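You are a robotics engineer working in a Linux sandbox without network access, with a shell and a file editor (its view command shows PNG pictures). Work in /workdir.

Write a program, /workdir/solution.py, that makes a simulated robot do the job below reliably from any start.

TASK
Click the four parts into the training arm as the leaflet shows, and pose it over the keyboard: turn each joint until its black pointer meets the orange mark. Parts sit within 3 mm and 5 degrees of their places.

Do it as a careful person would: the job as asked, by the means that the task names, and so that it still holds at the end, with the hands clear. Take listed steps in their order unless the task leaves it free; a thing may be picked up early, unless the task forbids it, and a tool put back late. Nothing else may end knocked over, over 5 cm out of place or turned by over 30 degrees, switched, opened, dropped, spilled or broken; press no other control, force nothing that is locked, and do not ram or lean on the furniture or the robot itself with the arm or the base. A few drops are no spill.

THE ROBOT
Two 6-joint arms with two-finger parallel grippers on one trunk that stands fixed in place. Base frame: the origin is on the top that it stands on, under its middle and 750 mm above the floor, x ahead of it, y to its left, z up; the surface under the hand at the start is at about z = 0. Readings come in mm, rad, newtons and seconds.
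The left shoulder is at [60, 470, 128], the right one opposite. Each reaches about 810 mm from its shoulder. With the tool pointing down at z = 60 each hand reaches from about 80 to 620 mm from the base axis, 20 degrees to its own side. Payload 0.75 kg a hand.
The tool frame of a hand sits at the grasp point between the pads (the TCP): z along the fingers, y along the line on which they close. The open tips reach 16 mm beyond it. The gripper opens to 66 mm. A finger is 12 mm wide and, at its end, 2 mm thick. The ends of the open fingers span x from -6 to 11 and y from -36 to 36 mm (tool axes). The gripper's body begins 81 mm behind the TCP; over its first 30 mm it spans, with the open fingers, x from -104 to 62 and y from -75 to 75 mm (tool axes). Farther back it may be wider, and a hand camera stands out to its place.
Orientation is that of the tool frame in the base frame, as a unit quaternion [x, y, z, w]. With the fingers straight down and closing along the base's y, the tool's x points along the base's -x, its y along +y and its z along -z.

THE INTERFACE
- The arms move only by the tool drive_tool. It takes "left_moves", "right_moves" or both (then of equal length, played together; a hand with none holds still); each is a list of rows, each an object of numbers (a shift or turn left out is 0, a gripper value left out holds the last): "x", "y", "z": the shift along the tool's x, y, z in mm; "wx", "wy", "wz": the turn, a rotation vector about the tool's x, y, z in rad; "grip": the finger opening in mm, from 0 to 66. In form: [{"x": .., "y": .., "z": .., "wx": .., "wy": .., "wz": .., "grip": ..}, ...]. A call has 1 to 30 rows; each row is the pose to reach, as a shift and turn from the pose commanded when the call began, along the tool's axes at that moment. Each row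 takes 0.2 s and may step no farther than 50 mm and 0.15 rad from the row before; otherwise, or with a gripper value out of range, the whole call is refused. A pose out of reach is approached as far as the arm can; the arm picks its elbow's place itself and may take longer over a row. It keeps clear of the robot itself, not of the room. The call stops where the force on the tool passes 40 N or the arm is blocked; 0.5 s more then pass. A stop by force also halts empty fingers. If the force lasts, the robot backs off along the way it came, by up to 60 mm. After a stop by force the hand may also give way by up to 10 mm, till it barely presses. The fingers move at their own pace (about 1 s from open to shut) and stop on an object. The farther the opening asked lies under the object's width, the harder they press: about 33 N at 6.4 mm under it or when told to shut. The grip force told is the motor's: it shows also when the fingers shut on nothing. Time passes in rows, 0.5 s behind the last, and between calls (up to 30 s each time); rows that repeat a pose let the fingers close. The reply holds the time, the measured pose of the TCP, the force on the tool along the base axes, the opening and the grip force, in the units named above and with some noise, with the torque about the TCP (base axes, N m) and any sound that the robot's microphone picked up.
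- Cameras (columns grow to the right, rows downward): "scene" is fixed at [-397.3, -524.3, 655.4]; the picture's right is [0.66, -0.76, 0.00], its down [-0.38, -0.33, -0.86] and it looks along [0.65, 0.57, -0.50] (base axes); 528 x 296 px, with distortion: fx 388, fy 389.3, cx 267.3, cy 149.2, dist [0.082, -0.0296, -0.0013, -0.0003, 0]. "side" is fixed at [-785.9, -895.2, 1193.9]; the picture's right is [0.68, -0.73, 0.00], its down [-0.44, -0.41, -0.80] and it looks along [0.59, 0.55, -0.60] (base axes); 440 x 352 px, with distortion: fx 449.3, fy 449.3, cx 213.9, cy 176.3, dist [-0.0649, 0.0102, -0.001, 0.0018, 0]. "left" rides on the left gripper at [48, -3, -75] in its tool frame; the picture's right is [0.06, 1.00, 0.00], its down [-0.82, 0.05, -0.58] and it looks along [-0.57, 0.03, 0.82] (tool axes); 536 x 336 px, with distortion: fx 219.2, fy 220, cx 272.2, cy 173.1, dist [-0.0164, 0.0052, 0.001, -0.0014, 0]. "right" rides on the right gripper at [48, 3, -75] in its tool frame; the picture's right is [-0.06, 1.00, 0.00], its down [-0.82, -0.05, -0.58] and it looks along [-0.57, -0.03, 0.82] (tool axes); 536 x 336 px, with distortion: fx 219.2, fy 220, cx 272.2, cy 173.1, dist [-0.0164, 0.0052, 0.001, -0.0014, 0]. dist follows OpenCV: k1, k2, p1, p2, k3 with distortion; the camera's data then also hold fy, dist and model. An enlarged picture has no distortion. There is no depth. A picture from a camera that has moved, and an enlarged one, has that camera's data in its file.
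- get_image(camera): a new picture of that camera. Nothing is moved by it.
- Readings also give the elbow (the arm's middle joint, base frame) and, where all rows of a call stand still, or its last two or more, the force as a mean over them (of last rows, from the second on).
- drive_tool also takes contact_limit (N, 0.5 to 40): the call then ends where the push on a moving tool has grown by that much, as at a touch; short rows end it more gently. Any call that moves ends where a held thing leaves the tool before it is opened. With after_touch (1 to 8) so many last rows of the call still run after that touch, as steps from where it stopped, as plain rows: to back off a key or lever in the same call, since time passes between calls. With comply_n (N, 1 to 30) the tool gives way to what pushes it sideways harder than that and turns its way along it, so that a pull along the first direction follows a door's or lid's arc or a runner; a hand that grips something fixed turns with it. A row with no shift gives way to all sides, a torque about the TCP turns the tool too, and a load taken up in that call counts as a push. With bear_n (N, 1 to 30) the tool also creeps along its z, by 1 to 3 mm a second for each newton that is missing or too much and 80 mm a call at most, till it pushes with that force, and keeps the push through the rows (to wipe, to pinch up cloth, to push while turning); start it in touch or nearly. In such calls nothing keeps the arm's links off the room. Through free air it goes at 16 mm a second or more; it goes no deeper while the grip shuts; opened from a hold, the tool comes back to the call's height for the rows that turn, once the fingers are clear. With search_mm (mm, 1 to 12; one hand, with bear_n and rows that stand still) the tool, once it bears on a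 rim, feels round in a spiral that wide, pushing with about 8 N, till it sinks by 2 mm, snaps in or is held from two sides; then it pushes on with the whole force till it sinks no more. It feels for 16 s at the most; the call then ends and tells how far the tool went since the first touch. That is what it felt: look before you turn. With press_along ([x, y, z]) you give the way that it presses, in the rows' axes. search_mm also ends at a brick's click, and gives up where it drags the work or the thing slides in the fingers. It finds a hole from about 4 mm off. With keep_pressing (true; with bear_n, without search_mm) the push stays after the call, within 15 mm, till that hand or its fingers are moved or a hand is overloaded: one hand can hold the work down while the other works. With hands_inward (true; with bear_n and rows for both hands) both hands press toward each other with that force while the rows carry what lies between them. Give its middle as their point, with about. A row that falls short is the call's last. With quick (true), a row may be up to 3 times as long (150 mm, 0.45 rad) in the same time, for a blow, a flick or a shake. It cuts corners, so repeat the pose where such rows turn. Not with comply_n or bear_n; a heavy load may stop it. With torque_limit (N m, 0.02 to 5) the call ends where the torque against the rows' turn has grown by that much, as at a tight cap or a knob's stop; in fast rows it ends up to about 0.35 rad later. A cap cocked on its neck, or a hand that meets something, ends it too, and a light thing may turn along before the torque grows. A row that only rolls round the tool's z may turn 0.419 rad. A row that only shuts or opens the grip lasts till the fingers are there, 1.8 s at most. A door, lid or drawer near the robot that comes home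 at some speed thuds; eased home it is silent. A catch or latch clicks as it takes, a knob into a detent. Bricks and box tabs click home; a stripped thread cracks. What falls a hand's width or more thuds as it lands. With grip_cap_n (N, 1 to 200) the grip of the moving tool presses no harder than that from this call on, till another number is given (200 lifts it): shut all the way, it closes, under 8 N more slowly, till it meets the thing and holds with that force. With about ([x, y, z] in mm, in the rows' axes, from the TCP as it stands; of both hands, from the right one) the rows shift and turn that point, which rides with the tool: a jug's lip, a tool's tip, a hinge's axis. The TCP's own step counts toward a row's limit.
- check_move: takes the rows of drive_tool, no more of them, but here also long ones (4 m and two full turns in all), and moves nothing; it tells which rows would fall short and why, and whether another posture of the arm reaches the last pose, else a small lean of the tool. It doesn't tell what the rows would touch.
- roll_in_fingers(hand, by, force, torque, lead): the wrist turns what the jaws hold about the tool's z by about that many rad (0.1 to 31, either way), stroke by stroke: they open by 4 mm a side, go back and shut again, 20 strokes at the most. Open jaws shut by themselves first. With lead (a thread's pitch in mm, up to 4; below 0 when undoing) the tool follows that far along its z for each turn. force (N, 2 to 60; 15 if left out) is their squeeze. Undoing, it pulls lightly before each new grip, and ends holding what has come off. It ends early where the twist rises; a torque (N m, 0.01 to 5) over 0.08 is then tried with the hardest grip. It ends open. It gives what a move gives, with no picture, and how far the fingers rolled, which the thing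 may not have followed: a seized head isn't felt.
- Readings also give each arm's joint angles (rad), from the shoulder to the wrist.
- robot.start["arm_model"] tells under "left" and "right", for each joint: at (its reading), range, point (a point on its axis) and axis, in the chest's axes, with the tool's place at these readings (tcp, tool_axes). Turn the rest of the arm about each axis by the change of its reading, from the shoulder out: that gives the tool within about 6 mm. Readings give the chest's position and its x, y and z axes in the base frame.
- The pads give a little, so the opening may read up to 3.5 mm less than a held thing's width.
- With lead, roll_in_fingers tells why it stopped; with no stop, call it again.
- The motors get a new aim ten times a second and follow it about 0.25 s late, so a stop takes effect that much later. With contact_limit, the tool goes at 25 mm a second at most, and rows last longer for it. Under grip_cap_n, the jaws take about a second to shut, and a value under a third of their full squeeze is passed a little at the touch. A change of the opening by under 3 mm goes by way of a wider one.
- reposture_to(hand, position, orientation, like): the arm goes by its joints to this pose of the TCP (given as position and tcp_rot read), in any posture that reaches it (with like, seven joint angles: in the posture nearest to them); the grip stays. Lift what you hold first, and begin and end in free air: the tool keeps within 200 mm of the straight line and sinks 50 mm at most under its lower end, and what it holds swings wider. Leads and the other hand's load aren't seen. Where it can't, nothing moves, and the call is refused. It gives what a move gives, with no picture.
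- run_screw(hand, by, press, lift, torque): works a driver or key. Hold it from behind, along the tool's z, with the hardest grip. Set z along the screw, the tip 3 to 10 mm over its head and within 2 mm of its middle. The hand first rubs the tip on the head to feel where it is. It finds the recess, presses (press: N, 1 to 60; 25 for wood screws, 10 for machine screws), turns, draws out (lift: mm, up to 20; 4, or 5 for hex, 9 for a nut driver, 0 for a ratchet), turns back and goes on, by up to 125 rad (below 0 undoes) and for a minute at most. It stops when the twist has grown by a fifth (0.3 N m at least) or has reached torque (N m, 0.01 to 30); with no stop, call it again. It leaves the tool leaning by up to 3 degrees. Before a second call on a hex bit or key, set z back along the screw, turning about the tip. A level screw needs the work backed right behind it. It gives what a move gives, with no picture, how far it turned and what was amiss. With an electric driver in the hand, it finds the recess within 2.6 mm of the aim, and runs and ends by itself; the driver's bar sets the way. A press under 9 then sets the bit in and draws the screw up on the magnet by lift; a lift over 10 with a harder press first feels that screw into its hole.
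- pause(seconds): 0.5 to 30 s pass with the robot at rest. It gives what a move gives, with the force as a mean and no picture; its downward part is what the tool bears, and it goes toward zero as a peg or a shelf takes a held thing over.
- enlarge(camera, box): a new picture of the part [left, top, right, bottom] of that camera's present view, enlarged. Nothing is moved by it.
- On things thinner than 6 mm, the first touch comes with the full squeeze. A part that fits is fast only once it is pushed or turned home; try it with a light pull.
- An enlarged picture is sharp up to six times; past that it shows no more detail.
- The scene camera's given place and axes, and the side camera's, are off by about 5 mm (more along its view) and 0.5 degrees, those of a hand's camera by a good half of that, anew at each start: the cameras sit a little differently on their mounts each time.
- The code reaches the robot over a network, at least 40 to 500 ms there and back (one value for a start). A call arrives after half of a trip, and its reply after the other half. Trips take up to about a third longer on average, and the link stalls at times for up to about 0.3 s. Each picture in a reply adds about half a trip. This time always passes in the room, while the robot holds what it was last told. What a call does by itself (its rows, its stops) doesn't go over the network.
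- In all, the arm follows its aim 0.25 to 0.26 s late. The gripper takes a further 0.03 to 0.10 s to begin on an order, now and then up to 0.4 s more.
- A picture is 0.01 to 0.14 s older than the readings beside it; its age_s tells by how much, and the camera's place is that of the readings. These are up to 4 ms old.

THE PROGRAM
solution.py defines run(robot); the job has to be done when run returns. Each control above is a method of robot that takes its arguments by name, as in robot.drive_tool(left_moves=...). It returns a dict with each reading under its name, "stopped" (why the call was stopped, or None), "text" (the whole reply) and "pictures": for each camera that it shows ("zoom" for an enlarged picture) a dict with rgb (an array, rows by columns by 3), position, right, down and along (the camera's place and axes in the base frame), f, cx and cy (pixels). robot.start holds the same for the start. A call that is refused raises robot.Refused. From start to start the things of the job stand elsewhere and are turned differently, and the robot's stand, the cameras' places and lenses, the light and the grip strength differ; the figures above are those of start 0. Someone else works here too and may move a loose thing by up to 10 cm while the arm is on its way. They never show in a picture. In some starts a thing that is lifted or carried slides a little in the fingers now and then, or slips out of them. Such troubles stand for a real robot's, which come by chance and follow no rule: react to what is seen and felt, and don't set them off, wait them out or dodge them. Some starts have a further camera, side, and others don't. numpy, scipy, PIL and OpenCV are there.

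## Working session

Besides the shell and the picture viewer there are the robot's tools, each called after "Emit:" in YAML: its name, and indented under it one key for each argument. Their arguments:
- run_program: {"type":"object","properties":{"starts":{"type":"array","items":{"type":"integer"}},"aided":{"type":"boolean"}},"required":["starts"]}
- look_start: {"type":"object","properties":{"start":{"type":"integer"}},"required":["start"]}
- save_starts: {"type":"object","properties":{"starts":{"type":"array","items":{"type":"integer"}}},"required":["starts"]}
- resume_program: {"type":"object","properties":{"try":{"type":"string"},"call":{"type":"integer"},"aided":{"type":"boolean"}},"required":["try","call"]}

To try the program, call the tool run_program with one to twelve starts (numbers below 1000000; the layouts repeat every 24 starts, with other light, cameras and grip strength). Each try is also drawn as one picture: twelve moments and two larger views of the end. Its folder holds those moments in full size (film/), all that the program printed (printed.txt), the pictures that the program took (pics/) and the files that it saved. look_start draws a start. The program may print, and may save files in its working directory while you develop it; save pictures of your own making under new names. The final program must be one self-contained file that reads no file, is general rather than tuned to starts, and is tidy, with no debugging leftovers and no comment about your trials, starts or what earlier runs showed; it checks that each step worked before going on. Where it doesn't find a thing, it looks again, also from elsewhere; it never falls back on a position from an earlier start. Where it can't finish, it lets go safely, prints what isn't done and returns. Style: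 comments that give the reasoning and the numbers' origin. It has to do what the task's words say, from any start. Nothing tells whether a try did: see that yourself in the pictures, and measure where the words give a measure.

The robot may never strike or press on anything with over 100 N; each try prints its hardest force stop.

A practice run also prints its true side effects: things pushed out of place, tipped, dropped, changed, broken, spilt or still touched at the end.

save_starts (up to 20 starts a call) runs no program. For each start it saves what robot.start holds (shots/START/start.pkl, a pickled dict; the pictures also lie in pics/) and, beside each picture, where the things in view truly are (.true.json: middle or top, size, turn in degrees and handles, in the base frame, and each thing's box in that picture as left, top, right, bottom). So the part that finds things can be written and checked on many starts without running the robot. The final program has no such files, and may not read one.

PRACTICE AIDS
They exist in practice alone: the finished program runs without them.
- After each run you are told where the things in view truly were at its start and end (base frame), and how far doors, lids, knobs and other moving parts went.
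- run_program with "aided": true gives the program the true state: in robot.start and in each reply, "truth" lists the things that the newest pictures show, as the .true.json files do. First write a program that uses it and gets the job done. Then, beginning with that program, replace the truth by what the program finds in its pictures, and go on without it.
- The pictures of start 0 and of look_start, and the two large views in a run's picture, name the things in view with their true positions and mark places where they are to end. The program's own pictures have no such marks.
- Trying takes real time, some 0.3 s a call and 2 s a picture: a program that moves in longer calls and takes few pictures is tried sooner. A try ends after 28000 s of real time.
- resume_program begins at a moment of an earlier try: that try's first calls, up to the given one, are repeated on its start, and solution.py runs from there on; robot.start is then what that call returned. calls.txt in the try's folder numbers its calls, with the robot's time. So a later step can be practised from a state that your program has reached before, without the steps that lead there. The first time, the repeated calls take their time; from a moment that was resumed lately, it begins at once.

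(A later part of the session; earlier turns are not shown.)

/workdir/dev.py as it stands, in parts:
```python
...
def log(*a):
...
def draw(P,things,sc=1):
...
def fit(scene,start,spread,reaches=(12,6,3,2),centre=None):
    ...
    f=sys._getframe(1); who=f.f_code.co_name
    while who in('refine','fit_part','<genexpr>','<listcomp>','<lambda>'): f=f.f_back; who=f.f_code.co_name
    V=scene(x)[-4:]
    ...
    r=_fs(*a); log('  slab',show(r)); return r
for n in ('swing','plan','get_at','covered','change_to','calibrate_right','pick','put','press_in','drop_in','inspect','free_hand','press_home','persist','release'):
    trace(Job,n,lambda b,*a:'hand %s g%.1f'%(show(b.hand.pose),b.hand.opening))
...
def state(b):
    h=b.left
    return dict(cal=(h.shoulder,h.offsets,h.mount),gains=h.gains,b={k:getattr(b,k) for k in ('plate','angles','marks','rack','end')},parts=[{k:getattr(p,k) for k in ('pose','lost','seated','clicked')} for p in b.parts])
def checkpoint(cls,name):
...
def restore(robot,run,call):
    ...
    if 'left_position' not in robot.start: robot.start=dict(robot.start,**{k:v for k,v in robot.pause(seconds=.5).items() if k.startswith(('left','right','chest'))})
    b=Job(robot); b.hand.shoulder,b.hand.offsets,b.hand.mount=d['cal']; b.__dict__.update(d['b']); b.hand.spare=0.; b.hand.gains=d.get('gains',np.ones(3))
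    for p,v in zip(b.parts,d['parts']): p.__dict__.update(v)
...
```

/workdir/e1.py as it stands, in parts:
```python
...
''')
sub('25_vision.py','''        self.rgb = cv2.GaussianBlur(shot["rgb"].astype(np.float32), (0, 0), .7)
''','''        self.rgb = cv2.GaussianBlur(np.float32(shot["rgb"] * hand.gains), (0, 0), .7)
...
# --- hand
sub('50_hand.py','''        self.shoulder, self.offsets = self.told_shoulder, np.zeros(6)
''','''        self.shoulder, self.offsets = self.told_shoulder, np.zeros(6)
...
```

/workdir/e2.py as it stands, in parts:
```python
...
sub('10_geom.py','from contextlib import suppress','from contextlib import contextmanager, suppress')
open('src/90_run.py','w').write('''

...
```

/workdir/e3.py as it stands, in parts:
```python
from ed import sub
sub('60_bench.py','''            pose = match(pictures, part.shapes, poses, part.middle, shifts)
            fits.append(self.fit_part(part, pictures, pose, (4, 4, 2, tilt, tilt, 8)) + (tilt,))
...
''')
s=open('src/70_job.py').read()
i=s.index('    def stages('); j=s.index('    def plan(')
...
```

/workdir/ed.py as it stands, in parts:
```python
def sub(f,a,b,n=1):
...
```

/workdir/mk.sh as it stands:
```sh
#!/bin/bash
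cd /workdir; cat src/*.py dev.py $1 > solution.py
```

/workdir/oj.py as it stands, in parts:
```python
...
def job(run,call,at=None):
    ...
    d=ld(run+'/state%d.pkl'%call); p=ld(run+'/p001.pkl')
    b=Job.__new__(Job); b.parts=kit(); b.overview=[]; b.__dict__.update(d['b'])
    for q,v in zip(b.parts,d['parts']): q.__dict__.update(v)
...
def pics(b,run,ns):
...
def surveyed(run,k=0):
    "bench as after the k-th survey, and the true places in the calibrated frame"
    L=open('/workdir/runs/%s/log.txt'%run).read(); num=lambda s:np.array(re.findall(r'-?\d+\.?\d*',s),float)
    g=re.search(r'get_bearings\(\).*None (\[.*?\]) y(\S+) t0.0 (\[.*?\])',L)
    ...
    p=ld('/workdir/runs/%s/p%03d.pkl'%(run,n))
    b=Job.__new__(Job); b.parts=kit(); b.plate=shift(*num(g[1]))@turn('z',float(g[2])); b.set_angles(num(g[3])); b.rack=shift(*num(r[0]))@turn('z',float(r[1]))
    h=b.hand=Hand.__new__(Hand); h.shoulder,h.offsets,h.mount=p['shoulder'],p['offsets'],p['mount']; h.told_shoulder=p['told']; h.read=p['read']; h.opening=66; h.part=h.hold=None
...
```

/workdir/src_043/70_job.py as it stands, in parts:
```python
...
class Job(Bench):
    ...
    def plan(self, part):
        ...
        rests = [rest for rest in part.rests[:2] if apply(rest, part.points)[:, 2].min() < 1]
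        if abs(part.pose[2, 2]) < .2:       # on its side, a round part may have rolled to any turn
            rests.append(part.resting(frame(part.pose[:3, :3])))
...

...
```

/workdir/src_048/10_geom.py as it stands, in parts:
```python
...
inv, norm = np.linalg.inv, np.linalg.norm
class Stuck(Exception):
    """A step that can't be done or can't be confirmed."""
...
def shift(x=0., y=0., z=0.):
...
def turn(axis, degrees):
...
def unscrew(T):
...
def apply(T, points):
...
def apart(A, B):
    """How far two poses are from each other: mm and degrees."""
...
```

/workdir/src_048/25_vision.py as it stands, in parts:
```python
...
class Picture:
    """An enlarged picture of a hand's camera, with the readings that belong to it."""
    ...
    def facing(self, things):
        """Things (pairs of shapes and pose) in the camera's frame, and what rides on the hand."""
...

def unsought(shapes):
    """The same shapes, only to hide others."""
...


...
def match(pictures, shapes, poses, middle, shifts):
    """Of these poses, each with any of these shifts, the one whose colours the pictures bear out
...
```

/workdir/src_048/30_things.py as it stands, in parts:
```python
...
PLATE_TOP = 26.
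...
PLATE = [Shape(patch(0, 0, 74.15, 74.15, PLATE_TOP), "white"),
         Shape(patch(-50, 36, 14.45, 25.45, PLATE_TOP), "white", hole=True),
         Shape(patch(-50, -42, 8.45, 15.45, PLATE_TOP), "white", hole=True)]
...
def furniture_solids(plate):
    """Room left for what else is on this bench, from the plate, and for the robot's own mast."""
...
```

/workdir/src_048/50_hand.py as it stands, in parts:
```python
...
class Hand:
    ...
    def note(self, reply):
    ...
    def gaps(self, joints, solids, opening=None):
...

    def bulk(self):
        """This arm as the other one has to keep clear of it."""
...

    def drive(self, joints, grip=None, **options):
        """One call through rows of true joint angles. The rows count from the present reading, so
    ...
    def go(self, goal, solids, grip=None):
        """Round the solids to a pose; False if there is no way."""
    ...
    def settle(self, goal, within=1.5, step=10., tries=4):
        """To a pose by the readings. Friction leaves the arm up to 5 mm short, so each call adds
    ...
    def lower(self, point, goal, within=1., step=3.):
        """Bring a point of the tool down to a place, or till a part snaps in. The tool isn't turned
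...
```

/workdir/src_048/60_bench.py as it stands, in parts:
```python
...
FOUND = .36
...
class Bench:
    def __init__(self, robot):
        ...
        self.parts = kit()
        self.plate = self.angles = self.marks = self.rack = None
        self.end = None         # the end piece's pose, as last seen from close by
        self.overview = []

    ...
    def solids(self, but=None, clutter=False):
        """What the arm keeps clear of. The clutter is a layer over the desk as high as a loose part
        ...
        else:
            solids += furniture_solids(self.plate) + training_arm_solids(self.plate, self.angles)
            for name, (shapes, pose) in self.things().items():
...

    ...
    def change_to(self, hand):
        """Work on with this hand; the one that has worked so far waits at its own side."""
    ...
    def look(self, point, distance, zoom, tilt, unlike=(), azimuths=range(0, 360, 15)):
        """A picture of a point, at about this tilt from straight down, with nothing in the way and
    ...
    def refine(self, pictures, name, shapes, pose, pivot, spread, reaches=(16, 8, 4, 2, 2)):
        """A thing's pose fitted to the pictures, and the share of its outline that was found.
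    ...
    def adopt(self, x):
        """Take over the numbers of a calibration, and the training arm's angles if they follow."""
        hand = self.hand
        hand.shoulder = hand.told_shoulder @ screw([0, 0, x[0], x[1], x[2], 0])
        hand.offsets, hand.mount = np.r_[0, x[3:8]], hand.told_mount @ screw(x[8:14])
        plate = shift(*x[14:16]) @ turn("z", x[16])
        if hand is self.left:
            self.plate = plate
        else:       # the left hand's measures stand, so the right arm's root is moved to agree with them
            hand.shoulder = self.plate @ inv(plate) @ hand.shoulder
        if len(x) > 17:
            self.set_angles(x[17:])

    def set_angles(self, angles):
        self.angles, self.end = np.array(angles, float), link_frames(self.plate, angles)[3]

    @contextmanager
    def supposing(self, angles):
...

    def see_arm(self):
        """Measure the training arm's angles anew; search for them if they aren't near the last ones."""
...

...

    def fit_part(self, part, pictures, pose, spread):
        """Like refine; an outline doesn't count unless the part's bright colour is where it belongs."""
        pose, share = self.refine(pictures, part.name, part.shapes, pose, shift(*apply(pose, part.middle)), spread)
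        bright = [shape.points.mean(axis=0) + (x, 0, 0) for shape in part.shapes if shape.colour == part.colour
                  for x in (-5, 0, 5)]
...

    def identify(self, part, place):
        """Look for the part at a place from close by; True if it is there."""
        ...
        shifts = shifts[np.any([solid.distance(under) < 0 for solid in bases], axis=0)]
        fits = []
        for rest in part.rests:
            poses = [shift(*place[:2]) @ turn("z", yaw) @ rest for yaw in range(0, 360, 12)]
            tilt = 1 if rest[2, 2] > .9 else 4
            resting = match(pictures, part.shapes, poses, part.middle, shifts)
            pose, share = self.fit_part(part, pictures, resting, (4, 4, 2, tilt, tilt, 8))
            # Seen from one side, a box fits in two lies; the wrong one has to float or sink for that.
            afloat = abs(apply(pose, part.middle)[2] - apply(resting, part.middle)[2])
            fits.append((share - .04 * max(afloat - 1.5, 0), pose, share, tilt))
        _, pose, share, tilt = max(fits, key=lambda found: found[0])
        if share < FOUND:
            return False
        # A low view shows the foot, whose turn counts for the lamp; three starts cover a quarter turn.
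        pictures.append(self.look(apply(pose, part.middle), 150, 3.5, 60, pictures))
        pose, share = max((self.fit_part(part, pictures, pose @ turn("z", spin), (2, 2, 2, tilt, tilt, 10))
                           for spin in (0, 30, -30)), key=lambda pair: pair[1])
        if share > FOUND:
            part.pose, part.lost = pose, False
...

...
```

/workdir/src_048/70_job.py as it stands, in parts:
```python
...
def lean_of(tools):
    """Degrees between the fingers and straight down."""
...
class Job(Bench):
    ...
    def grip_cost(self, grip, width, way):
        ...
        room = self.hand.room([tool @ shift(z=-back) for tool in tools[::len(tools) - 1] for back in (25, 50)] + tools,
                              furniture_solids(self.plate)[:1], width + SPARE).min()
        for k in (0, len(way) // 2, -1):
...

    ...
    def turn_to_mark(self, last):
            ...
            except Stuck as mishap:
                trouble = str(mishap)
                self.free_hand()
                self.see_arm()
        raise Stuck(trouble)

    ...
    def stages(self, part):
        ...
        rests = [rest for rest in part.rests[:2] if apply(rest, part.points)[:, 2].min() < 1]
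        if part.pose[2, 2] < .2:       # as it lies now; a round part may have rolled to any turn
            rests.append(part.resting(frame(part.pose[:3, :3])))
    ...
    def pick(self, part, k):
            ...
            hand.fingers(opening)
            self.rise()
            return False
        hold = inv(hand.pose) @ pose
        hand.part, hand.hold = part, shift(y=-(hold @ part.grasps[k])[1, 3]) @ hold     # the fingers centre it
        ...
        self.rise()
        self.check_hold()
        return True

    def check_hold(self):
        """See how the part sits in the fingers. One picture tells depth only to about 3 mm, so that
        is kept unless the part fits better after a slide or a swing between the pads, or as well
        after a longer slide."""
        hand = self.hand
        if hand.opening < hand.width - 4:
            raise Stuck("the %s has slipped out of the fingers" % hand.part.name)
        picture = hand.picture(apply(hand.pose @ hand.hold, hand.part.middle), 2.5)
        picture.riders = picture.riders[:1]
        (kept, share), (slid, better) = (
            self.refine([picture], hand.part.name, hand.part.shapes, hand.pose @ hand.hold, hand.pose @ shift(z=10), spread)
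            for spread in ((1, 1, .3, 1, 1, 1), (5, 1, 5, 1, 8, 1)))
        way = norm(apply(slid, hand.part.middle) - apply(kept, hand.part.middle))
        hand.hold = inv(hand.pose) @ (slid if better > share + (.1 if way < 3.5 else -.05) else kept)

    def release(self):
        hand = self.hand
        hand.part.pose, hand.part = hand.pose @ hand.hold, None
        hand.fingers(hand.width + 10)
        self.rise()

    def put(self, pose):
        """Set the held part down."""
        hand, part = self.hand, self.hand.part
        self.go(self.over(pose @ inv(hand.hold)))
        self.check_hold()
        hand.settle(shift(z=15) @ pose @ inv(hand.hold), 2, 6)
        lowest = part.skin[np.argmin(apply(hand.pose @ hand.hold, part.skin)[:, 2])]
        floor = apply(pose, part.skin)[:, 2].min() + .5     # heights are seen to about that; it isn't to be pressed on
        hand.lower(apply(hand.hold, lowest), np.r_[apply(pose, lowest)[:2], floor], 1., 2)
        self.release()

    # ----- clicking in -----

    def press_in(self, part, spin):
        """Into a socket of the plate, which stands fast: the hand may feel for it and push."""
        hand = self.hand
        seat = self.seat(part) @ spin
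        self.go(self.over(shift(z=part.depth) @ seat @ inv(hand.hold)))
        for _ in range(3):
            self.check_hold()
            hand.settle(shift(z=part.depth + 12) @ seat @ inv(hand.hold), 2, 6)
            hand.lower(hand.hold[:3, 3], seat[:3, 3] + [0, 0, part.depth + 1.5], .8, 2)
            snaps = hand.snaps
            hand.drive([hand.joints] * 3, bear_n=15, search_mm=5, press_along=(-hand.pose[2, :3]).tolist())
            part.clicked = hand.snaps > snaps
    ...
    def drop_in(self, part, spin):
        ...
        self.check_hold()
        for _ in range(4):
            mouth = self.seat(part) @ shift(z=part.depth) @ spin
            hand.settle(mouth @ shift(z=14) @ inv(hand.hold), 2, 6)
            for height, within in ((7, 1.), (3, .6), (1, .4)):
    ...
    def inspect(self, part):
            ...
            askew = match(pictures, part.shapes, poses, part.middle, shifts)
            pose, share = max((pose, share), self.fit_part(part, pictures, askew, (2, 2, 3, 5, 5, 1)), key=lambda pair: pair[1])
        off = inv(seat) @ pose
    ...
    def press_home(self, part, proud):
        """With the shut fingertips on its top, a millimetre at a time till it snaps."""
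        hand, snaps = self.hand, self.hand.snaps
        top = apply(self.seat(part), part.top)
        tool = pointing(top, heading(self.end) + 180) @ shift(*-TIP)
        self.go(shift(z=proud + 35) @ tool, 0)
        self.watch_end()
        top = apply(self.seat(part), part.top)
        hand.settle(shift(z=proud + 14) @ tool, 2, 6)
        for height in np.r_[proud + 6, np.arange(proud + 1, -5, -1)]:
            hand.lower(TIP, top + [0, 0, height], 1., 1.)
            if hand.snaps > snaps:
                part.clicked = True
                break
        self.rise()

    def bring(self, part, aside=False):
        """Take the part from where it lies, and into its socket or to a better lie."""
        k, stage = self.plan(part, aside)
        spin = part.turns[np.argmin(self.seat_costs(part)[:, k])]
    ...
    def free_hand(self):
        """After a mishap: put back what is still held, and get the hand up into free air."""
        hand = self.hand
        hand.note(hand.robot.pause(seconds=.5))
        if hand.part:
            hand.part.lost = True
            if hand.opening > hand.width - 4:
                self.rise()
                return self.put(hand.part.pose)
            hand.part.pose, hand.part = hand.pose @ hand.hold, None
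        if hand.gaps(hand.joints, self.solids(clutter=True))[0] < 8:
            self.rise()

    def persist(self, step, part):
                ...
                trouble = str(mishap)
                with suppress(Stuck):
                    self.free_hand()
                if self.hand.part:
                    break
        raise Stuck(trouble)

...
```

```bash
cd /workdir && cat > e41.py <<'EOF'
from ed import sub
# --- room without the load
sub('50_hand.py','''    def bulk(self):''','''    def bare(self):
        """The same hand without its load, to ask for its own room."""
        hand = copy(self)
        hand.part = None
        return hand

    def bulk(self):''')

# --- the plate may move
sub('60_bench.py','''        self.plate = self.angles = self.marks = self.rack = None
''','''        self.plate = self.angles = self.marks = self.rack = None
        self.site = None        # the plate's pose at the start; the furniture stands round that
''')
sub('60_bench.py','''            solids += furniture_solids(self.plate) + training''','''            solids += furniture_solids(self.site) + training''')
sub('60_bench.py','''            self.plate = plate
        else:''','''            self.plate = self.site = plate
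        else:''')
sub('60_bench.py','''    def see_arm(self):''','''    def see_plate(self):
        """The plate stands only by its weight: after a mishap, see whether it has been dragged."""
        pictures = []
        for tilt in (25, 45):
            pictures.append(self.look(apply(self.plate, (-10, 0, PLATE_TOP)), 290, 2, tilt, pictures))
        plate, share = self.refine(pictures, "plate", PLATE, self.plate, self.plate, (8, 8, .01, .01, .01, 4),
                                   (32, 24, 16, 8, 4, 2, 2))
        if share > .55 and np.any(np.greater(apart(plate, self.plate), (1.5, .7))):    # more than two views err by
            self.plate = plate
            self.set_angles(self.angles)

    def see_arm(self):''')
sub('60_bench.py','''    def fit_part(self, part, pictures, pose, spread):
        """Like refine; an outline doesn't count unless the part's bright colour is where it belongs."""
        pose, share = self.refine(pictures, part.name, part.shapes, pose, shift(*apply(pose, part.middle)), spread)
''','''    def fit_part(self, part, pictures, pose, spread, pivot=None):
        """Like refine; an outline doesn't count unless the part's bright colour is where it belongs."""
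        pivot = shift(*apply(pose, part.middle)) if pivot is None else pivot
        pose, share = self.refine(pictures, part.name, part.shapes, pose, pivot, spread)
''')
sub('70_job.py','''furniture_solids(self.plate)[:1]''','''furniture_solids(self.site)[:1]''')
sub('70_job.py','''                trouble = str(mishap)
                self.free_hand()
                self.see_arm()
''','''                trouble = str(mishap)
                self.recover()
''')

# --- hold
sub('70_job.py','''        after a longer slide."""
        hand = self.hand
        if hand.opening < hand.width - 4:
            raise Stuck("the %s has slipped out of the fingers" % hand.part.name)
        picture = hand.picture(apply(hand.pose @ hand.hold, hand.part.middle), 2.5)
        picture.riders = picture.riders[:1]
        (kept, share), (slid, better) = (
            self.refine([picture], hand.part.name, hand.part.shapes, hand.pose @ hand.hold, hand.pose @ shift(z=10), spread)
            for spread in ((1, 1, .3, 1, 1, 1), (5, 1, 5, 1, 8, 1)))
        way = norm(apply(slid, hand.part.middle) - apply(kept, hand.part.middle))
        hand.hold = inv(hand.pose) @ (slid if better > share + (.1 if way < 3.5 else -.05) else kept)
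''','''        after a longer slide."""
        hand, part = self.hand, self.hand.part
        if hand.opening < hand.width - 4:
            raise Stuck("the %s has slipped out of the fingers" % part.name)
        pose, pads, loose = hand.pose @ hand.hold, hand.pose @ shift(z=10), (5, 1, 5, 1, 8, 1)
        picture = hand.picture(apply(pose, part.middle), 2.5)
        picture.riders = picture.riders[:1]
        (pose, share), (slid, better) = (self.refine([picture], part.name, part.shapes, pose, pads, spread)
                                         for spread in ((1, 1, .3, 1, 1, 1), loose))
        if better > share + (.1 if norm(apply(slid, part.middle) - apply(pose, part.middle)) < 3.5 else -.05):
            pose, share = slid, better
        if share < .5:          # pushed against a rim, it may have swung far
            swung, better = max((self.fit_part(part, [picture], pads @ turn("y", swing) @ inv(pads) @ pose, loose, pads)
                                 for swing in range(-75, 76, 15)), key=lambda pair: pair[1])
            if better > share + .2:
                pose = swung
        hand.hold = inv(hand.pose) @ pose

    def hover(self, pose, height):
        """Bring the held part to this height over a pose, after a look at how it is held."""
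        hand = self.hand
        self.check_hold()
        tool = pose @ inv(hand.hold)
        if hand.bare().room([tool, shift(z=height) @ tool], self.solids()).min() < -2:
            raise Stuck("the %s has shifted too far in the fingers" % hand.part.name)
        hand.settle(shift(z=height) @ tool, 2, 6)
''')
sub('70_job.py','''        self.check_hold()
        hand.settle(shift(z=15) @ pose @ inv(hand.hold), 2, 6)
''','''        self.hover(pose, 15)
''')
sub('70_job.py','''        self.release()

    # ----- clicking in -----
''','''        self.release()

    def set_down(self):
        """Put the held part where the hand has most room for that, the way it is held now; where
        it came from only if there is no better place, for the rack's pockets are narrow."""
        hand, part = self.hand, self.hand.part
        poses = np.array([part.pose] + [stage @ spin for stage in self.stages(part) for spin in part.turns[:4]])
        tools = poses @ inv(hand.hold)
        room = hand.bare().room(tools, self.solids(), hand.width + 10)
        cost = np.where(room > 0, 6 / np.maximum(room, 1) + (lean_of(tools) / 35) ** 2 + 4 * (poses[:, 2, 2] < .9), np.inf)
        cost[0] = min(cost[0] + 3, 99)
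        self.put(poses[np.argmin(cost)])

    # ----- clicking in -----
''')
sub('70_job.py','''        hand = self.hand
        seat = self.seat(part) @ spin
        self.go(self.over(shift(z=part.depth) @ seat @ inv(hand.hold)))
        for _ in range(3):
            self.check_hold()
            hand.settle(shift(z=part.depth + 12) @ seat @ inv(hand.hold), 2, 6)
            hand.lower(hand.hold[:3, 3], seat[:3, 3] + [0, 0, part.depth + 1.5], .8, 2)
            snaps = hand.snaps
            hand.drive([hand.joints] * 3, bear_n=15, search_mm=5, press_along=(-hand.pose[2, :3]).tolist())
            part.clicked = hand.snaps > snaps
            if part.clicked:
                return self.release()
            self.rise()
        raise Stuck("the %s doesn't click in" % part.name)
''','''        hand, snaps = self.hand, self.hand.snaps
        seat = self.seat(part) @ spin
        self.go(self.over(shift(z=part.depth) @ seat @ inv(hand.hold)))
        self.hover(seat, part.depth + 14)
        for height, within in ((8, 1.), (4, .6)):       # clear of the rim, even if the hold is 3 mm off
            hand.lower(hand.hold[:3, 3], seat[:3, 3] + [0, 0, part.depth + height], within, 2)
        down = (-hand.pose[2, :3]).tolist()
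        hand.drive([hand.joints] * 3, bear_n=15, search_mm=5, press_along=down)
        log("   foot", np.round(apply(inv(seat), apply(hand.pose, hand.hold[:3, 3])), 2).tolist())
        if hand.snaps == snaps and apply(inv(seat) @ hand.pose, hand.hold[:3, 3])[2] < part.depth / 2:
            hand.drive([hand.joints] * 4, bear_n=28, press_along=down)      # it has entered; the catch wants more
            log("   foot", np.round(apply(inv(seat), apply(hand.pose, hand.hold[:3, 3])), 2).tolist())
        part.clicked = hand.snaps > snaps
        if not part.clicked:
            raise Stuck("the %s doesn't click in" % part.name)
        self.release()
''')
sub('70_job.py','''        self.check_hold()
        for _ in range(4):
            mouth = self.seat(part) @ shift(z=part.depth) @ spin
            hand.settle(mouth @ shift(z=14) @ inv(hand.hold), 2, 6)
''','''        for _ in range(4):
            self.hover(self.seat(part) @ spin, part.depth + 14)
''')
sub('70_job.py','''            self.rise()
            self.check_hold()
        raise Stuck("the %s doesn't find its socket"''','''            self.rise()
        raise Stuck("the %s doesn't find its socket"''')
sub('70_job.py','''        """After a mishap: put back what is still held, and get the hand up into free air."""
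        hand = self.hand
        hand.note(hand.robot.pause(seconds=.5))
        if hand.part:
            hand.part.lost = True
            if hand.opening > hand.width - 4:
                self.rise()
                return self.put(hand.part.pose)
            hand.part.pose, hand.part = hand.pose @ hand.hold, None
        if hand.gaps(hand.joints, self.solids(clutter=True))[0] < 8:
            self.rise()
''','''        """Set down what is still held, and get the hand up into free air."""
        hand = self.hand
        for _ in range(4):
            hand.note(hand.robot.pause(seconds=.5))
            if hand.part:
                hand.part.lost = True
                if hand.opening < hand.width - 4:
                    hand.part.pose, hand.part = hand.pose @ hand.hold, None
            with suppress(Stuck):
                if hand.gaps(hand.joints, self.solids(clutter=True))[0] < 8:
                    self.rise()
                if hand.part:
                    self.check_hold()
                    self.set_down()
                return

    def recover(self):
        """After a mishap: free the hand, and see whether the training arm still stands as it did."""
        self.free_hand()
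        if self.hand.part:
            raise Stuck("the %s can't be set down" % self.hand.part.name)
        self.change_to(self.left)
        self.see_plate()
        self.see_arm()
''')
sub('70_job.py','''                with suppress(Stuck):
                    self.free_hand()
                if self.hand.part:
                    break
''','''                self.recover()
''')
sub('90_run.py','''            with suppress(Stuck):
                job.free_hand()
            return
''','''            return job.free_hand()
''')
EOF
python3 e41.py && sed -i "s/('plate','angles','marks','rack','end')/('plate','site','angles','marks','rack','end')/; s/b.__dict__.update(d\['b'\]);/b.site=d['b']['plate']; b.__dict__.update(d['b']);/" dev.py && sed -i "s/b.overview=\[\]; b.__dict__.update(d\['b'\])/b.overview=[]; b.site=d['b']['plate']; b.__dict__.update(d['b'])/; s/b.set_angles(num(g\[3\]));/b.site=b.plate; b.set_angles(num(g[3]));/" oj.py && sed -i "s/'press_home','persist','release')/'press_home','persist','release','set_down','recover')/" dev.py && echo "trace(Bench,'see_plate',lambda b:show(b.plate))" >> dev.py && sed -i "s/'<genexpr>','<listcomp>','<lambda>'/'<genexpr>','<listcomp>','<lambda>'/" dev.py
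cat > q8.py <<'EOF'
# replay check_hold on the logged pictures with a low share
from oj import *
import os
for run in sorted(glob.glob('/workdir/runs/04[358]*')):
    run=os.path.basename(run); L=open('runs/%s/log.txt'%run).read().split('\n'); name=None; seen=set()
    st=sorted(int(re.findall(r'state(\d+)',f)[0]) for f in glob.glob('runs/%s/state*.pkl'%run))
    if not st: continue
    for i,l in enumerate(L):
        m=re.match(r'plan\((\w+),.* c(\d+)',l)
        if m: name=m[1]; call=int(m[2])
        m=re.match(r'  f\d+ check_hold (\S+) .* \[(\d+)\]$',l)
        if m and int(m[2]) not in seen:
            n=int(m[2]); seen.add(n); sh=max(float(m[1]),float(L[i+1].split()[2]))
            if sh>=.52: continue
            b=job(run,max(s for s in st if s<=call)); part=[p for p in b.parts if p.name.split()[0]==name or p.name.split()[-1]==name or name=='signal' and p.name=='signal lamp'][0]
            d=ld('runs/%s/p%03d.pkl'%(run,n)); h=b.hand; h.read=d['read']; h.opening=h.width=d['opening']; h.part=part; h.hold=d['hold']; h.gains=d['gains']
            h.picture=lambda *a: Picture(d['shot'],h)
            out=[]; fp=b.fit_part
            b.fit_part=lambda *a:(out.append(fp(*a)),out[-1])[1]
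            b.check_hold(); dd=unscrew(h.hold@inv(d['hold']))
            print(run,n,name,'share %.2f'%sh,'swung best %.2f'%max([o[1] for o in out]+[0]),'-> swing %.0f'%np.degrees(dd[4]),np.round([o[1] for o in out],2))
EOF
python3 q8.py
```

```text
Traceback (most recent call last):
  File "/workdir/q8.py", line 15, in <module>
    b=job(run,max(s for s in st if s<=call)); part=[p for p in b.parts if p.name.split()[0]==name or p.name.split()[-1]==name or name=='signal' and p.name=='signal lamp'][0]
              ~~~^^^^^^^^^^^^^^^^^^^^^^^^^^
  File "/workdir/q8.py", line 15, in <genexpr>
    b=job(run,max(s for s in st if s<=call)); part=[p for p in b.parts if p.name.split()[0]==name or p.name.split()[-1]==name or name=='signal' and p.name=='signal lamp'][0]
                                      ^^^^
NameError: name 'call' is not defined. Did you mean: 'all'?
```

```bash
cd /workdir && sed -i 's/r.plan\\((\\w+),.\* c(\\d+).,l)/r"plan\\((\\w+),.*? c(\\d+)-",l)/' q8.py && grep -n "re.match" q8.py; grep -h "^plan" runs/043_start10/log.txt | head -3 | cut -c1-100; grep -n "check_hold\|^plan" runs/043_start10/log.txt | head -5 | cut -c1-100
```

```text
9:        m=re.match(r"plan\((\w+),.*? c(\d+)-",l)
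11:        m=re.match(r'  f\d+ check_hold (\S+) .* \[(\d+)\]$',l)
plan(radio) c85-85 t233 -> (67, None) hand [129.4 -29.8  95.8] y30.2 t133.5 g66.2
plan(battery) c117-117 t298 -> (56, None) hand [104.5 128.3 111.4] y-105.0 t149.2 g65.7
plan(battery) c152-152 t395 STUCK there is no room to take the battery pack
51:plan(radio) c85-85 t233 -> (67, None) hand [129.4 -29.8  95.8] y30.2 t133.5 g66.2
53:  f032 check_hold 0.94 [0.76, -0.01, 0.25, 0.22, 0.21, -0.02] [32]
54:  f033 check_hold 0.95 [0.67, -0.01, 0.42, 0.2, 0.29, -0.04] [32]
55:check_hold() c99-100 t258 -> None [-3.4 -0.  33.9] y90.0 t165.4
57:  f034 check_hold 0.57 [-0.04, 0.06, 0.0, -0.09, -0.18, -0.29] [33]
```

```bash
cd /workdir && sed -i 's/r"plan\\((\\w+),.\*? c/r"plan\\((\\w+)[,)].*? ?c/' q8.py && grep -n "re.match" q8.py; python3 q8.py
```

```text
9:        m=re.match(r"plan\((\w+)[,)].*? ?c(\d+)-",l)
11:        m=re.match(r'  f\d+ check_hold (\S+) .* \[(\d+)\]$',l)Traceback (most recent call last):
  File "/workdir/q8.py", line 16, in <module>
    d=ld('runs/%s/p%03d.pkl'%(run,n)); h=b.hand; h.read=d['read']; h.opening=h.width=d['opening']; h.part=part; h.hold=d['hold']; h.gains=d['gains']
                                                                                                                                          ~^^^^^^^^^
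KeyError: 'gains'
```

```bash
cd /workdir && sed -i "s/h.gains=d\['gains'\]/h.gains=d.get('gains',np.ones(3))/" q8.py && python3 q8.py
```

```text
043_start2 38 battery share 0.37 swung best 0.18 -> swing 4 [0.11 0.06 0.15 0.15 0.18 0.18 0.1  0.09 0.1  0.1  0.1 ]
043_start2 39 battery share 0.41 swung best 0.19 -> swing -1 [0.04 0.04 0.02 0.19 0.19 0.16 0.04 0.03 0.1  0.1  0.1 ]
043_start2 40 battery share 0.42 swung best 0.19 -> swing -0 [0.03 0.02 0.02 0.19 0.19 0.14 0.14 0.03 0.09 0.09 0.1 ]
043_start21 38 battery share 0.45 swung best 0.22 -> swing -1 [0.1  0.07 0.14 0.14 0.22 0.22 0.15 0.09 0.09 0.09 0.11]
043_start8 48 battery share 0.46 swung best 0.26 -> swing -1 [0.06 0.07 0.12 0.15 0.26 0.23 0.17 0.09 0.09 0.09 0.1 ]
048_start23 39 battery share 0.33 swung best 0.89 -> swing 45 [0.43 0.58 0.58 0.46 0.16 0.16 0.09 0.06 0.02 0.21 0.89]
048_start23 40 battery share 0.33 swung best 0.59 -> swing -51 [0.43 0.59 0.59 0.51 0.1  0.17 0.09 0.03 0.03 0.2  0.21]
048_start23 41 battery share 0.32 swung best 0.65 -> swing -51 [0.46 0.65 0.65 0.64 0.16 0.16 0.09 0.03 0.07 0.33 0.34]
048_start23 220 battery share 0.49 swung best 0.39 -> swing -0 [0.1  0.1  0.07 0.21 0.39 0.24 0.15 0.09 0.09 0.1  0.11]
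048_start23 230 battery share 0.47 swung best 0.40 -> swing 0 [0.1  0.02 0.03 0.2  0.4  0.23 0.16 0.16 0.09 0.1  0.08]
```

```bash
cd /workdir && cat > q9.py <<'EOF'
from oj import *
run='048_start23'; ims=[]
for n in (39,40):
    b=job(run,128); part=b.parts[1]
    d=ld('runs/%s/p%03d.pkl'%(run,n)); h=b.hand; h.read=d['read']; h.opening=h.width=d['opening']; h.part=part; h.hold=ld('runs/%s/p039.pkl'%run)['hold']; h.gains=d['gains']
    P=Picture(d['shot'],h); P.raw=d['shot']['rgb']; P.riders=P.riders[:1]; pose=h.pose@h.hold; pads=h.pose@shift(z=10)
    for sw in (-75,-60,-45,45,60,75):
        s=pads@turn('y',sw)@inv(pads)@pose
        r,sh=b.fit_part(part,[P],s,(5,1,5,1,8,1),pads); x=unscrew(inv(pads)@r@inv(pose)@pads)
        print(n,sw,'%.2f'%sh,x[:3],np.degrees(x[3:]))
        if sw in(-60,75): ims.append(draw(P,P.facing([(part.shapes,r)]),1))
sheet(ims,2)
EOF
python3 q9.py
```

```text
39 -75 0.18 [-0.1  -0.09  7.91] [  0.11 -68.21  -0.07]
39 -60 0.58 [-1.83  0.96  5.32] [  0.4  -50.57   0.06]
39 -45 0.58 [-1.82  0.95  5.32] [  0.4  -50.56   0.06]
39 45 0.89 [-9.4  -0.16  7.57] [-0.11 45.43  0.51]
39 60 0.90 [-9.4  -0.16  7.57] [-0.12 45.44  0.5 ]
39 75 0.04 [-2.58  0.31  2.74] [-0.71 75.05  0.39]
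40 -75 0.18 [-0.09 -0.07  6.37] [  0.39 -67.97  -0.65]
40 -60 0.59 [-1.69  0.95  3.82] [  0.48 -51.18  -0.55]
40 -45 0.59 [-1.68  0.96  3.82] [  0.5  -51.18  -0.55]
40 45 0.85 [-9.34 -0.09  6.02] [ 0.43 44.65  0.17]
40 60 0.85 [-9.34 -0.09  6.03] [ 0.43 44.65  0.17]
40 75 0.12 [1.29 1.15 1.17] [-0.08 85.56  0.22]
```

View /workdir/v/a.png

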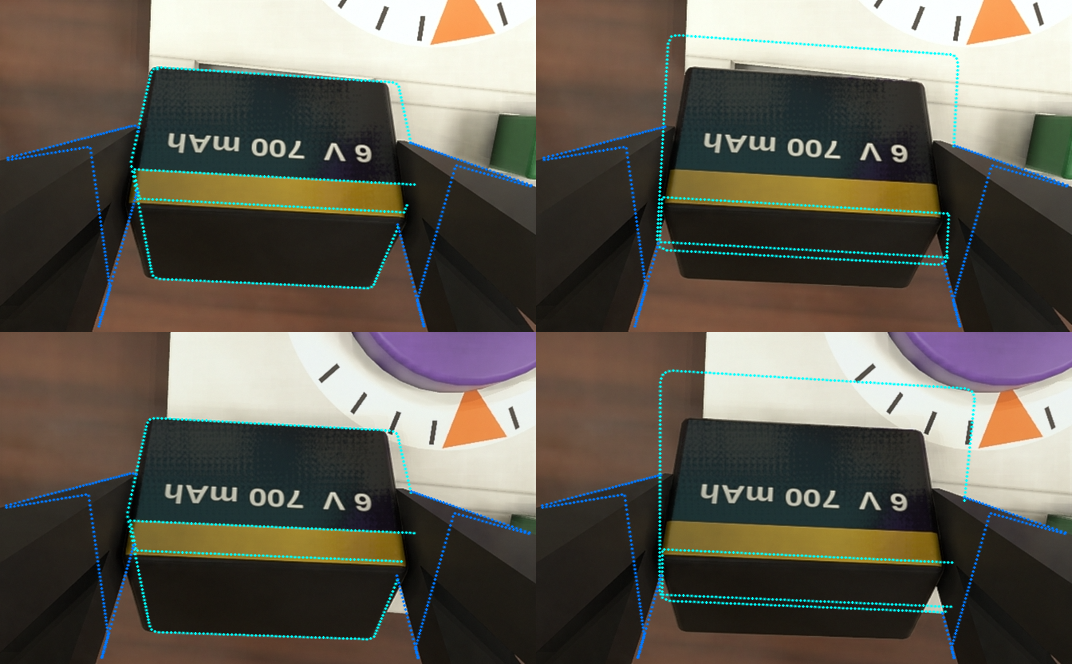

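```bash
cd /workdir && cat > e42.py <<'EOF'
from ed import sub
sub('70_job.py','''            swung, better = max((self.fit_part(part, [picture], pads @ turn("y", swing) @ inv(pads) @ pose, loose, pads)
                                 for swing in range(-75, 76, 15)), key=lambda pair: pair[1])
''','''            slides = np.arange(-15, 16)[:, None] * pads[:3, 0]
            swings = [match([picture], part.shapes, [pads @ turn("y", swing) @ inv(pads) @ pose], part.middle, slides)
                      for swing in range(-75, 76, 15)]
            swung, better = best_fit(self.fit_part(part, [picture], swing, loose, pads) for swing in swings)
''')
sub('25_vision.py','''def unsought(shapes):''','''def best_fit(fits):
    """Of pairs of a pose and the share of its outline that was found, the best."""
    return max(fits, key=lambda pair: pair[1])


def unsought(shapes):''')
sub('70_job.py','''max((pose, share), self.fit_part(part, pictures, askew, (2, 2, 3, 5, 5, 1)), key=lambda pair: pair[1])''',
 '''best_fit([(pose, share), self.fit_part(part, pictures, askew, (2, 2, 3, 5, 5, 1))])''')
sub('60_bench.py','''        pose, share = max((self.fit_part(part, pictures, pose @ turn("z", spin), (2, 2, 2, tilt, tilt, 10))
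                           for spin in (0, 30, -30)), key=lambda pair: pair[1])
''','''        pose, share = best_fit(self.fit_part(part, pictures, pose @ turn("z", spin), (2, 2, 2, tilt, tilt, 10))
                               for spin in (0, 30, -30))
''')
EOF
python3 e42.py && python3 q8.py
```

```text
043_start2 38 battery share 0.37 swung best 0.23 -> swing 4 [0.11 0.06 0.01 0.23 0.13 0.18 0.1  0.09 0.09 0.11 0.11]
043_start2 39 battery share 0.41 swung best 0.39 -> swing -1 [0.11 0.11 0.01 0.23 0.39 0.16 0.16 0.11 0.1  0.09 0.09]
043_start2 40 battery share 0.42 swung best 0.39 -> swing -0 [0.1  0.02 0.01 0.39 0.39 0.14 0.14 0.09 0.09 0.09 0.09]
043_start21 38 battery share 0.45 swung best 0.39 -> swing -1 [0.11 0.07 0.01 0.39 0.35 0.15 0.15 0.09 0.08 0.12 0.14]
043_start8 48 battery share 0.46 swung best 0.39 -> swing -1 [0.11 0.07 0.01 0.39 0.23 0.23 0.17 0.09 0.09 0.09 0.14]
048_start23 39 battery share 0.33 swung best 0.90 -> swing 45 [0.42 0.59 0.58 0.58 0.29 0.16 0.22 0.89 0.89 0.9  0.9 ]
048_start23 40 battery share 0.33 swung best 0.85 -> swing 45 [0.43 0.59 0.59 0.59 0.31 0.17 0.18 0.45 0.85 0.85 0.22]
048_start23 41 battery share 0.32 swung best 0.81 -> swing 44 [0.46 0.64 0.65 0.62 0.56 0.58 0.25 0.81 0.81 0.81 0.34]
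048_start23 220 battery share 0.49 swung best 0.39 -> swing -0 [0.11 0.09 0.01 0.39 0.25 0.24 0.15 0.09 0.09 0.11 0.12]
048_start23 230 battery share 0.47 swung best 0.39 -> swing 0 [0.11 0.15 0.01 0.39 0.39 0.23 0.16 0.16 0.09 0.11 0.12]
```

```bash
cd /workdir && cat > e43.py <<'EOF'
from ed import sub
sub('60_bench.py','''        fits = []
        for rest in part.rests:
            poses = [shift(*place[:2]) @ turn("z", yaw) @ rest for yaw in range(0, 360, 12)]
            tilt = 1 if rest[2, 2] > .9 else 4
            resting = match(pictures, part.shapes, poses, part.middle, shifts)
            pose, share = self.fit_part(part, pictures, resting, (4, 4, 2, tilt, tilt, 8))
            # Seen from one side, a box fits in two lies; the wrong one has to float or sink for that.
            afloat = abs(apply(pose, part.middle)[2] - apply(resting, part.middle)[2])
            fits.append((share - .04 * max(afloat - 1.5, 0), pose, share, tilt))
        _, pose, share, tilt = max(fits, key=lambda found: found[0])
        if share < FOUND:
''','''
        def fitted(lie, tilt, doubt=0.):
            poses = [shift(*place[:2]) @ turn("z", yaw) @ lie for yaw in range(0, 360, 12)]
            resting = match(pictures, part.shapes, poses, part.middle, shifts)
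            pose, share = self.fit_part(part, pictures, resting, (4, 4, 2, tilt, tilt, 8))
            # Seen from one side, a box fits in two lies; the wrong one has to float or sink for that.
            afloat = abs(apply(pose, part.middle)[2] - apply(resting, part.middle)[2])
            return share - doubt - .04 * max(afloat - 1.5 - 20 * doubt, 0), pose, share - doubt, tilt

        fits = [fitted(rest, 1 if rest[2, 2] > .9 else 4) for rest in part.rests]
        if .2 < max(found[0] for found in fits) < .6:       # after a fall it may lean on an edge
            fits += [fitted(part.resting(turn(axis, lean)), 10, .15) for axis in "xy" for lean in (22, 45, 68, 115, 140)]
        _, pose, share, tilt = max(fits, key=lambda found: found[0])
        if share < FOUND:
''')
sub('70_job.py','''        if part.pose[2, 2] < .2:       #''','''        if abs(part.pose[2, 2]) < .2:       #''')
EOF
python3 e43.py && cat > q10.py <<'EOF'
# replay identify on logged pictures
from oj import *
import os,time
def replay(run,only=None):
    L=open('runs/%s/log.txt'%run).read().split('\n')
    st=sorted(int(re.findall(r'state(\d+)',f)[0]) for f in glob.glob('runs/%s/state*.pkl'%run))
    if not st: return
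    nums=[]; best=0
    for l in L:
        m=re.match(r'  f\d+ identify (\S+) .* (\[[\d, ]+\])$',l)
        if m:
            nums=eval(m[2])
            if len(nums)==2: best=max(best,float(m[1]))
        m=re.match(r'identify\((\w+), (\[.*?\])\) c(\d+)-\d+ t\d+ -> (\w+) (.*)',l)
        if not m: continue
        first,best=best,0
        if first>.66 and m[4]=='True': continue
        place=np.array(re.findall(r'-?\d+\.?\d*',m[2]),float); call=int(m[3])
        b=job(run,max([s for s in st if s<=call]+[st[0]])); part=[p for p in b.parts if p.name.split()[0]==m[1]][0]; part.lost=True; part.seated=False
        if call<st[0]:
            for p in b.parts: p.lost=True
        P=pics(b,run,nums)
        for p,n in zip(P,nums):
            g=ld('runs/%s/p%03d.pkl'%(run,n)).get('gains',np.ones(3)); p.rgb=p.rgb*np.float32(g)
        it=iter(P+P[-1:]); b.look=lambda *a:next(it); t=time.time()
        ok=b.identify(part,place)
        print(run,m[1],place,'first %.2f'%first,m[4],'->',ok,(apply(part.pose,part.middle),'t%.0f'%np.degrees(np.arccos(part.pose[2,2]))) if ok else '','|',m[5].split('|')[-1],'%.0fs'%(time.time()-t),flush=True)
for run in sorted(glob.glob('/workdir/runs/'+sys.argv[1]+'*')): replay(os.path.basename(run))
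EOF
nproc; (python3 q10.py 048_start23 | head -14 > v/q1.txt &) ; (python3 q10.py 045 > v/q2.txt &) ;  python3 q10.py '048_start[1]' > v/q3.txt; sleep 60; cat v/q1.txt v/q2.txt v/q3.txt | cut -c1-190
```

```text
2
045_start1015 radio [351. 183.  20.] first 0.63 True -> True (array([350.44, 182.04,  17.32]), 't1') |  receiver [348.0, 179.0, 25.0][-24.0, 0] 5s
045_start1024 battery [114. -87.  20.] first 0.65 True -> True (array([111.46, -78.41,  18.24]), 't0') |  pack [110.0, -82.0, 18.0][80.0, 0] 5s
045_start11 signal [294. 225.  20.] first 0.66 True -> True (array([293.38, 223.66,  17.67]), 't0') |  lamp [288.0, 222.0, 16.0][69.0, 0] 5s
045_start21 signal [285.  -3.  20.] first 0.54 True -> True (array([282.58,   1.73,   9.74]), 't90') |  lamp [272.0, 4.0, 10.0][5.0, 91] 11s
045_start21 battery [213. -48.  20.] first 0.64 True -> True (array([205.27, -35.78,  18.02]), 't1') |  pack [195.0, -35.0, 18.0][-91.0, 0] 3s
045_start21 battery [ 84.7 103.5  44. ] first 0.10 False -> False  |  pack [-33.0, 137.0, 18.0][-126.0, 0] 3s
045_start21 signal [320.6 388.7  10. ] first 0.59 True -> True (array([317.22, 392.71,   9.88]), 't89') |  lamp [309.0, 395.0, 10.0][165.0, 91] 9s
048_start1015 stylus [333. 111.  95.] first 0.13 False -> False  |  stylus [298.0, 101.0, 63.0][-2.0, 0] 9s
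048_start1015 stylus [90. 27. 20.] first 0.30 False -> False  |  stylus [298.0, 101.0, 63.0][-2.0, 0] 1s
048_start1015 stylus [384. 105.  20.] first 0.09 False -> False  |  stylus [298.0, 101.0, 63.0][-2.0, 0] 2s
048_start1015 stylus [111. 141.  95.] first 0.05 False -> False  |  stylus [298.0, 101.0, 63.0][-2.0, 0] 2s
048_start1015 signal [387.7  76.   17.2] first 0.04 False -> False  |  lamp [400.0, 147.0, 16.0][-35.0, 0] 3s
048_start18 battery [142.3  49.6  44. ] first 0.24 False -> False  |  pack [53.0, -48.0, 18.0][-117.0, 0] 5s
```

```bash
cd /workdir && sleep 45; cat v/q1.txt | cut -c1-200; pgrep -f q10.py
```

```text
9946
```

```bash
cd /workdir && sleep 60; cat v/q1.txt | cut -c1-200; pgrep -f q10.py
```

```text
048_start23 battery [159.9  -4.8  12.7] first 0.19 False -> True (array([159.14,  -6.2 ,  28.  ]), 't51') |  pack [145.0, -9.0, 29.0][-4.0, 50] 16s
048_start23 battery [162. -15.  35.] first 0.36 False -> True (array([158.83,  -6.42,  28.46]), 't51') |  pack [145.0, -9.0, 29.0][-4.0, 50] 16s
048_start23 battery [120. -36.  20.] first 0.32 False -> True (array([159.17,  -6.52,  28.09]), 't51') |  pack [145.0, -9.0, 29.0][-4.0, 50] 13s
048_start23 battery [66. 15. 20.] first 0.15 False -> False  |  pack [145.0, -9.0, 29.0][-4.0, 50] 4s
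048_start23 battery [264. 144.  20.] first 0.14 False -> False  |  pack [145.0, -9.0, 29.0][-4.0, 50] 4s
048_start23 battery [153. -15.  35.] first 0.51 True -> True (array([158.72,  -6.41,  28.42]), 't51') |  pack [145.0, -9.0, 29.0][-4.0, 50] 12s
048_start23 battery [158.9  -0.3  29.3] first 0.29 False -> True (array([158.76,  -6.22,  27.71]), 't51') |  pack [145.0, -9.0, 29.0][-4.0, 50] 9s
048_start23 battery [159. -15.  35.] first 0.39 False -> True (array([158.8 ,  -6.35,  28.17]), 't51') |  pack [145.0, -9.0, 29.0][-4.0, 50] 10s
048_start23 battery [120. -36.  20.] first 0.38 False -> True (array([159.09,  -6.38,  28.42]), 't51') |  pack [145.0, -9.0, 29.0][-4.0, 50] 11s
048_start23 battery [66. 18. 20.] first 0.11 False -> False  |  pack [145.0, -9.0, 29.0][-4.0, 50] 4s
048_start23 battery [264. 141.  20.] first 0.13 False -> False  |  pack [145.0, -9.0, 29.0][-4.0, 50] 4s
048_start23 battery [153. -15.  35.] first 0.47 True -> True (array([158.34,  -6.46,  28.49]), 't51') |  pack [145.0, -9.0, 29.0][-4.0, 50] 14s
048_start23 battery [158.4  -2.5  29.7] first 0.27 False -> True (array([159.35,  -6.46,  28.38]), 't51') |  pack [145.0, -9.0, 29.0][-4.0, 50] 13s
048_start23 battery [162. -15.  35.] first 0.42 False -> True (array([158.75,  -6.49,  28.15]), 't51') |  pack [145.0, -9.0, 29.0][-4.0, 50] 13s
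```

```bash
cd /workdir && ./mk.sh && python3 -c "import ast;ast.parse(open('solution.py').read())"
```

```text
(no output)
```

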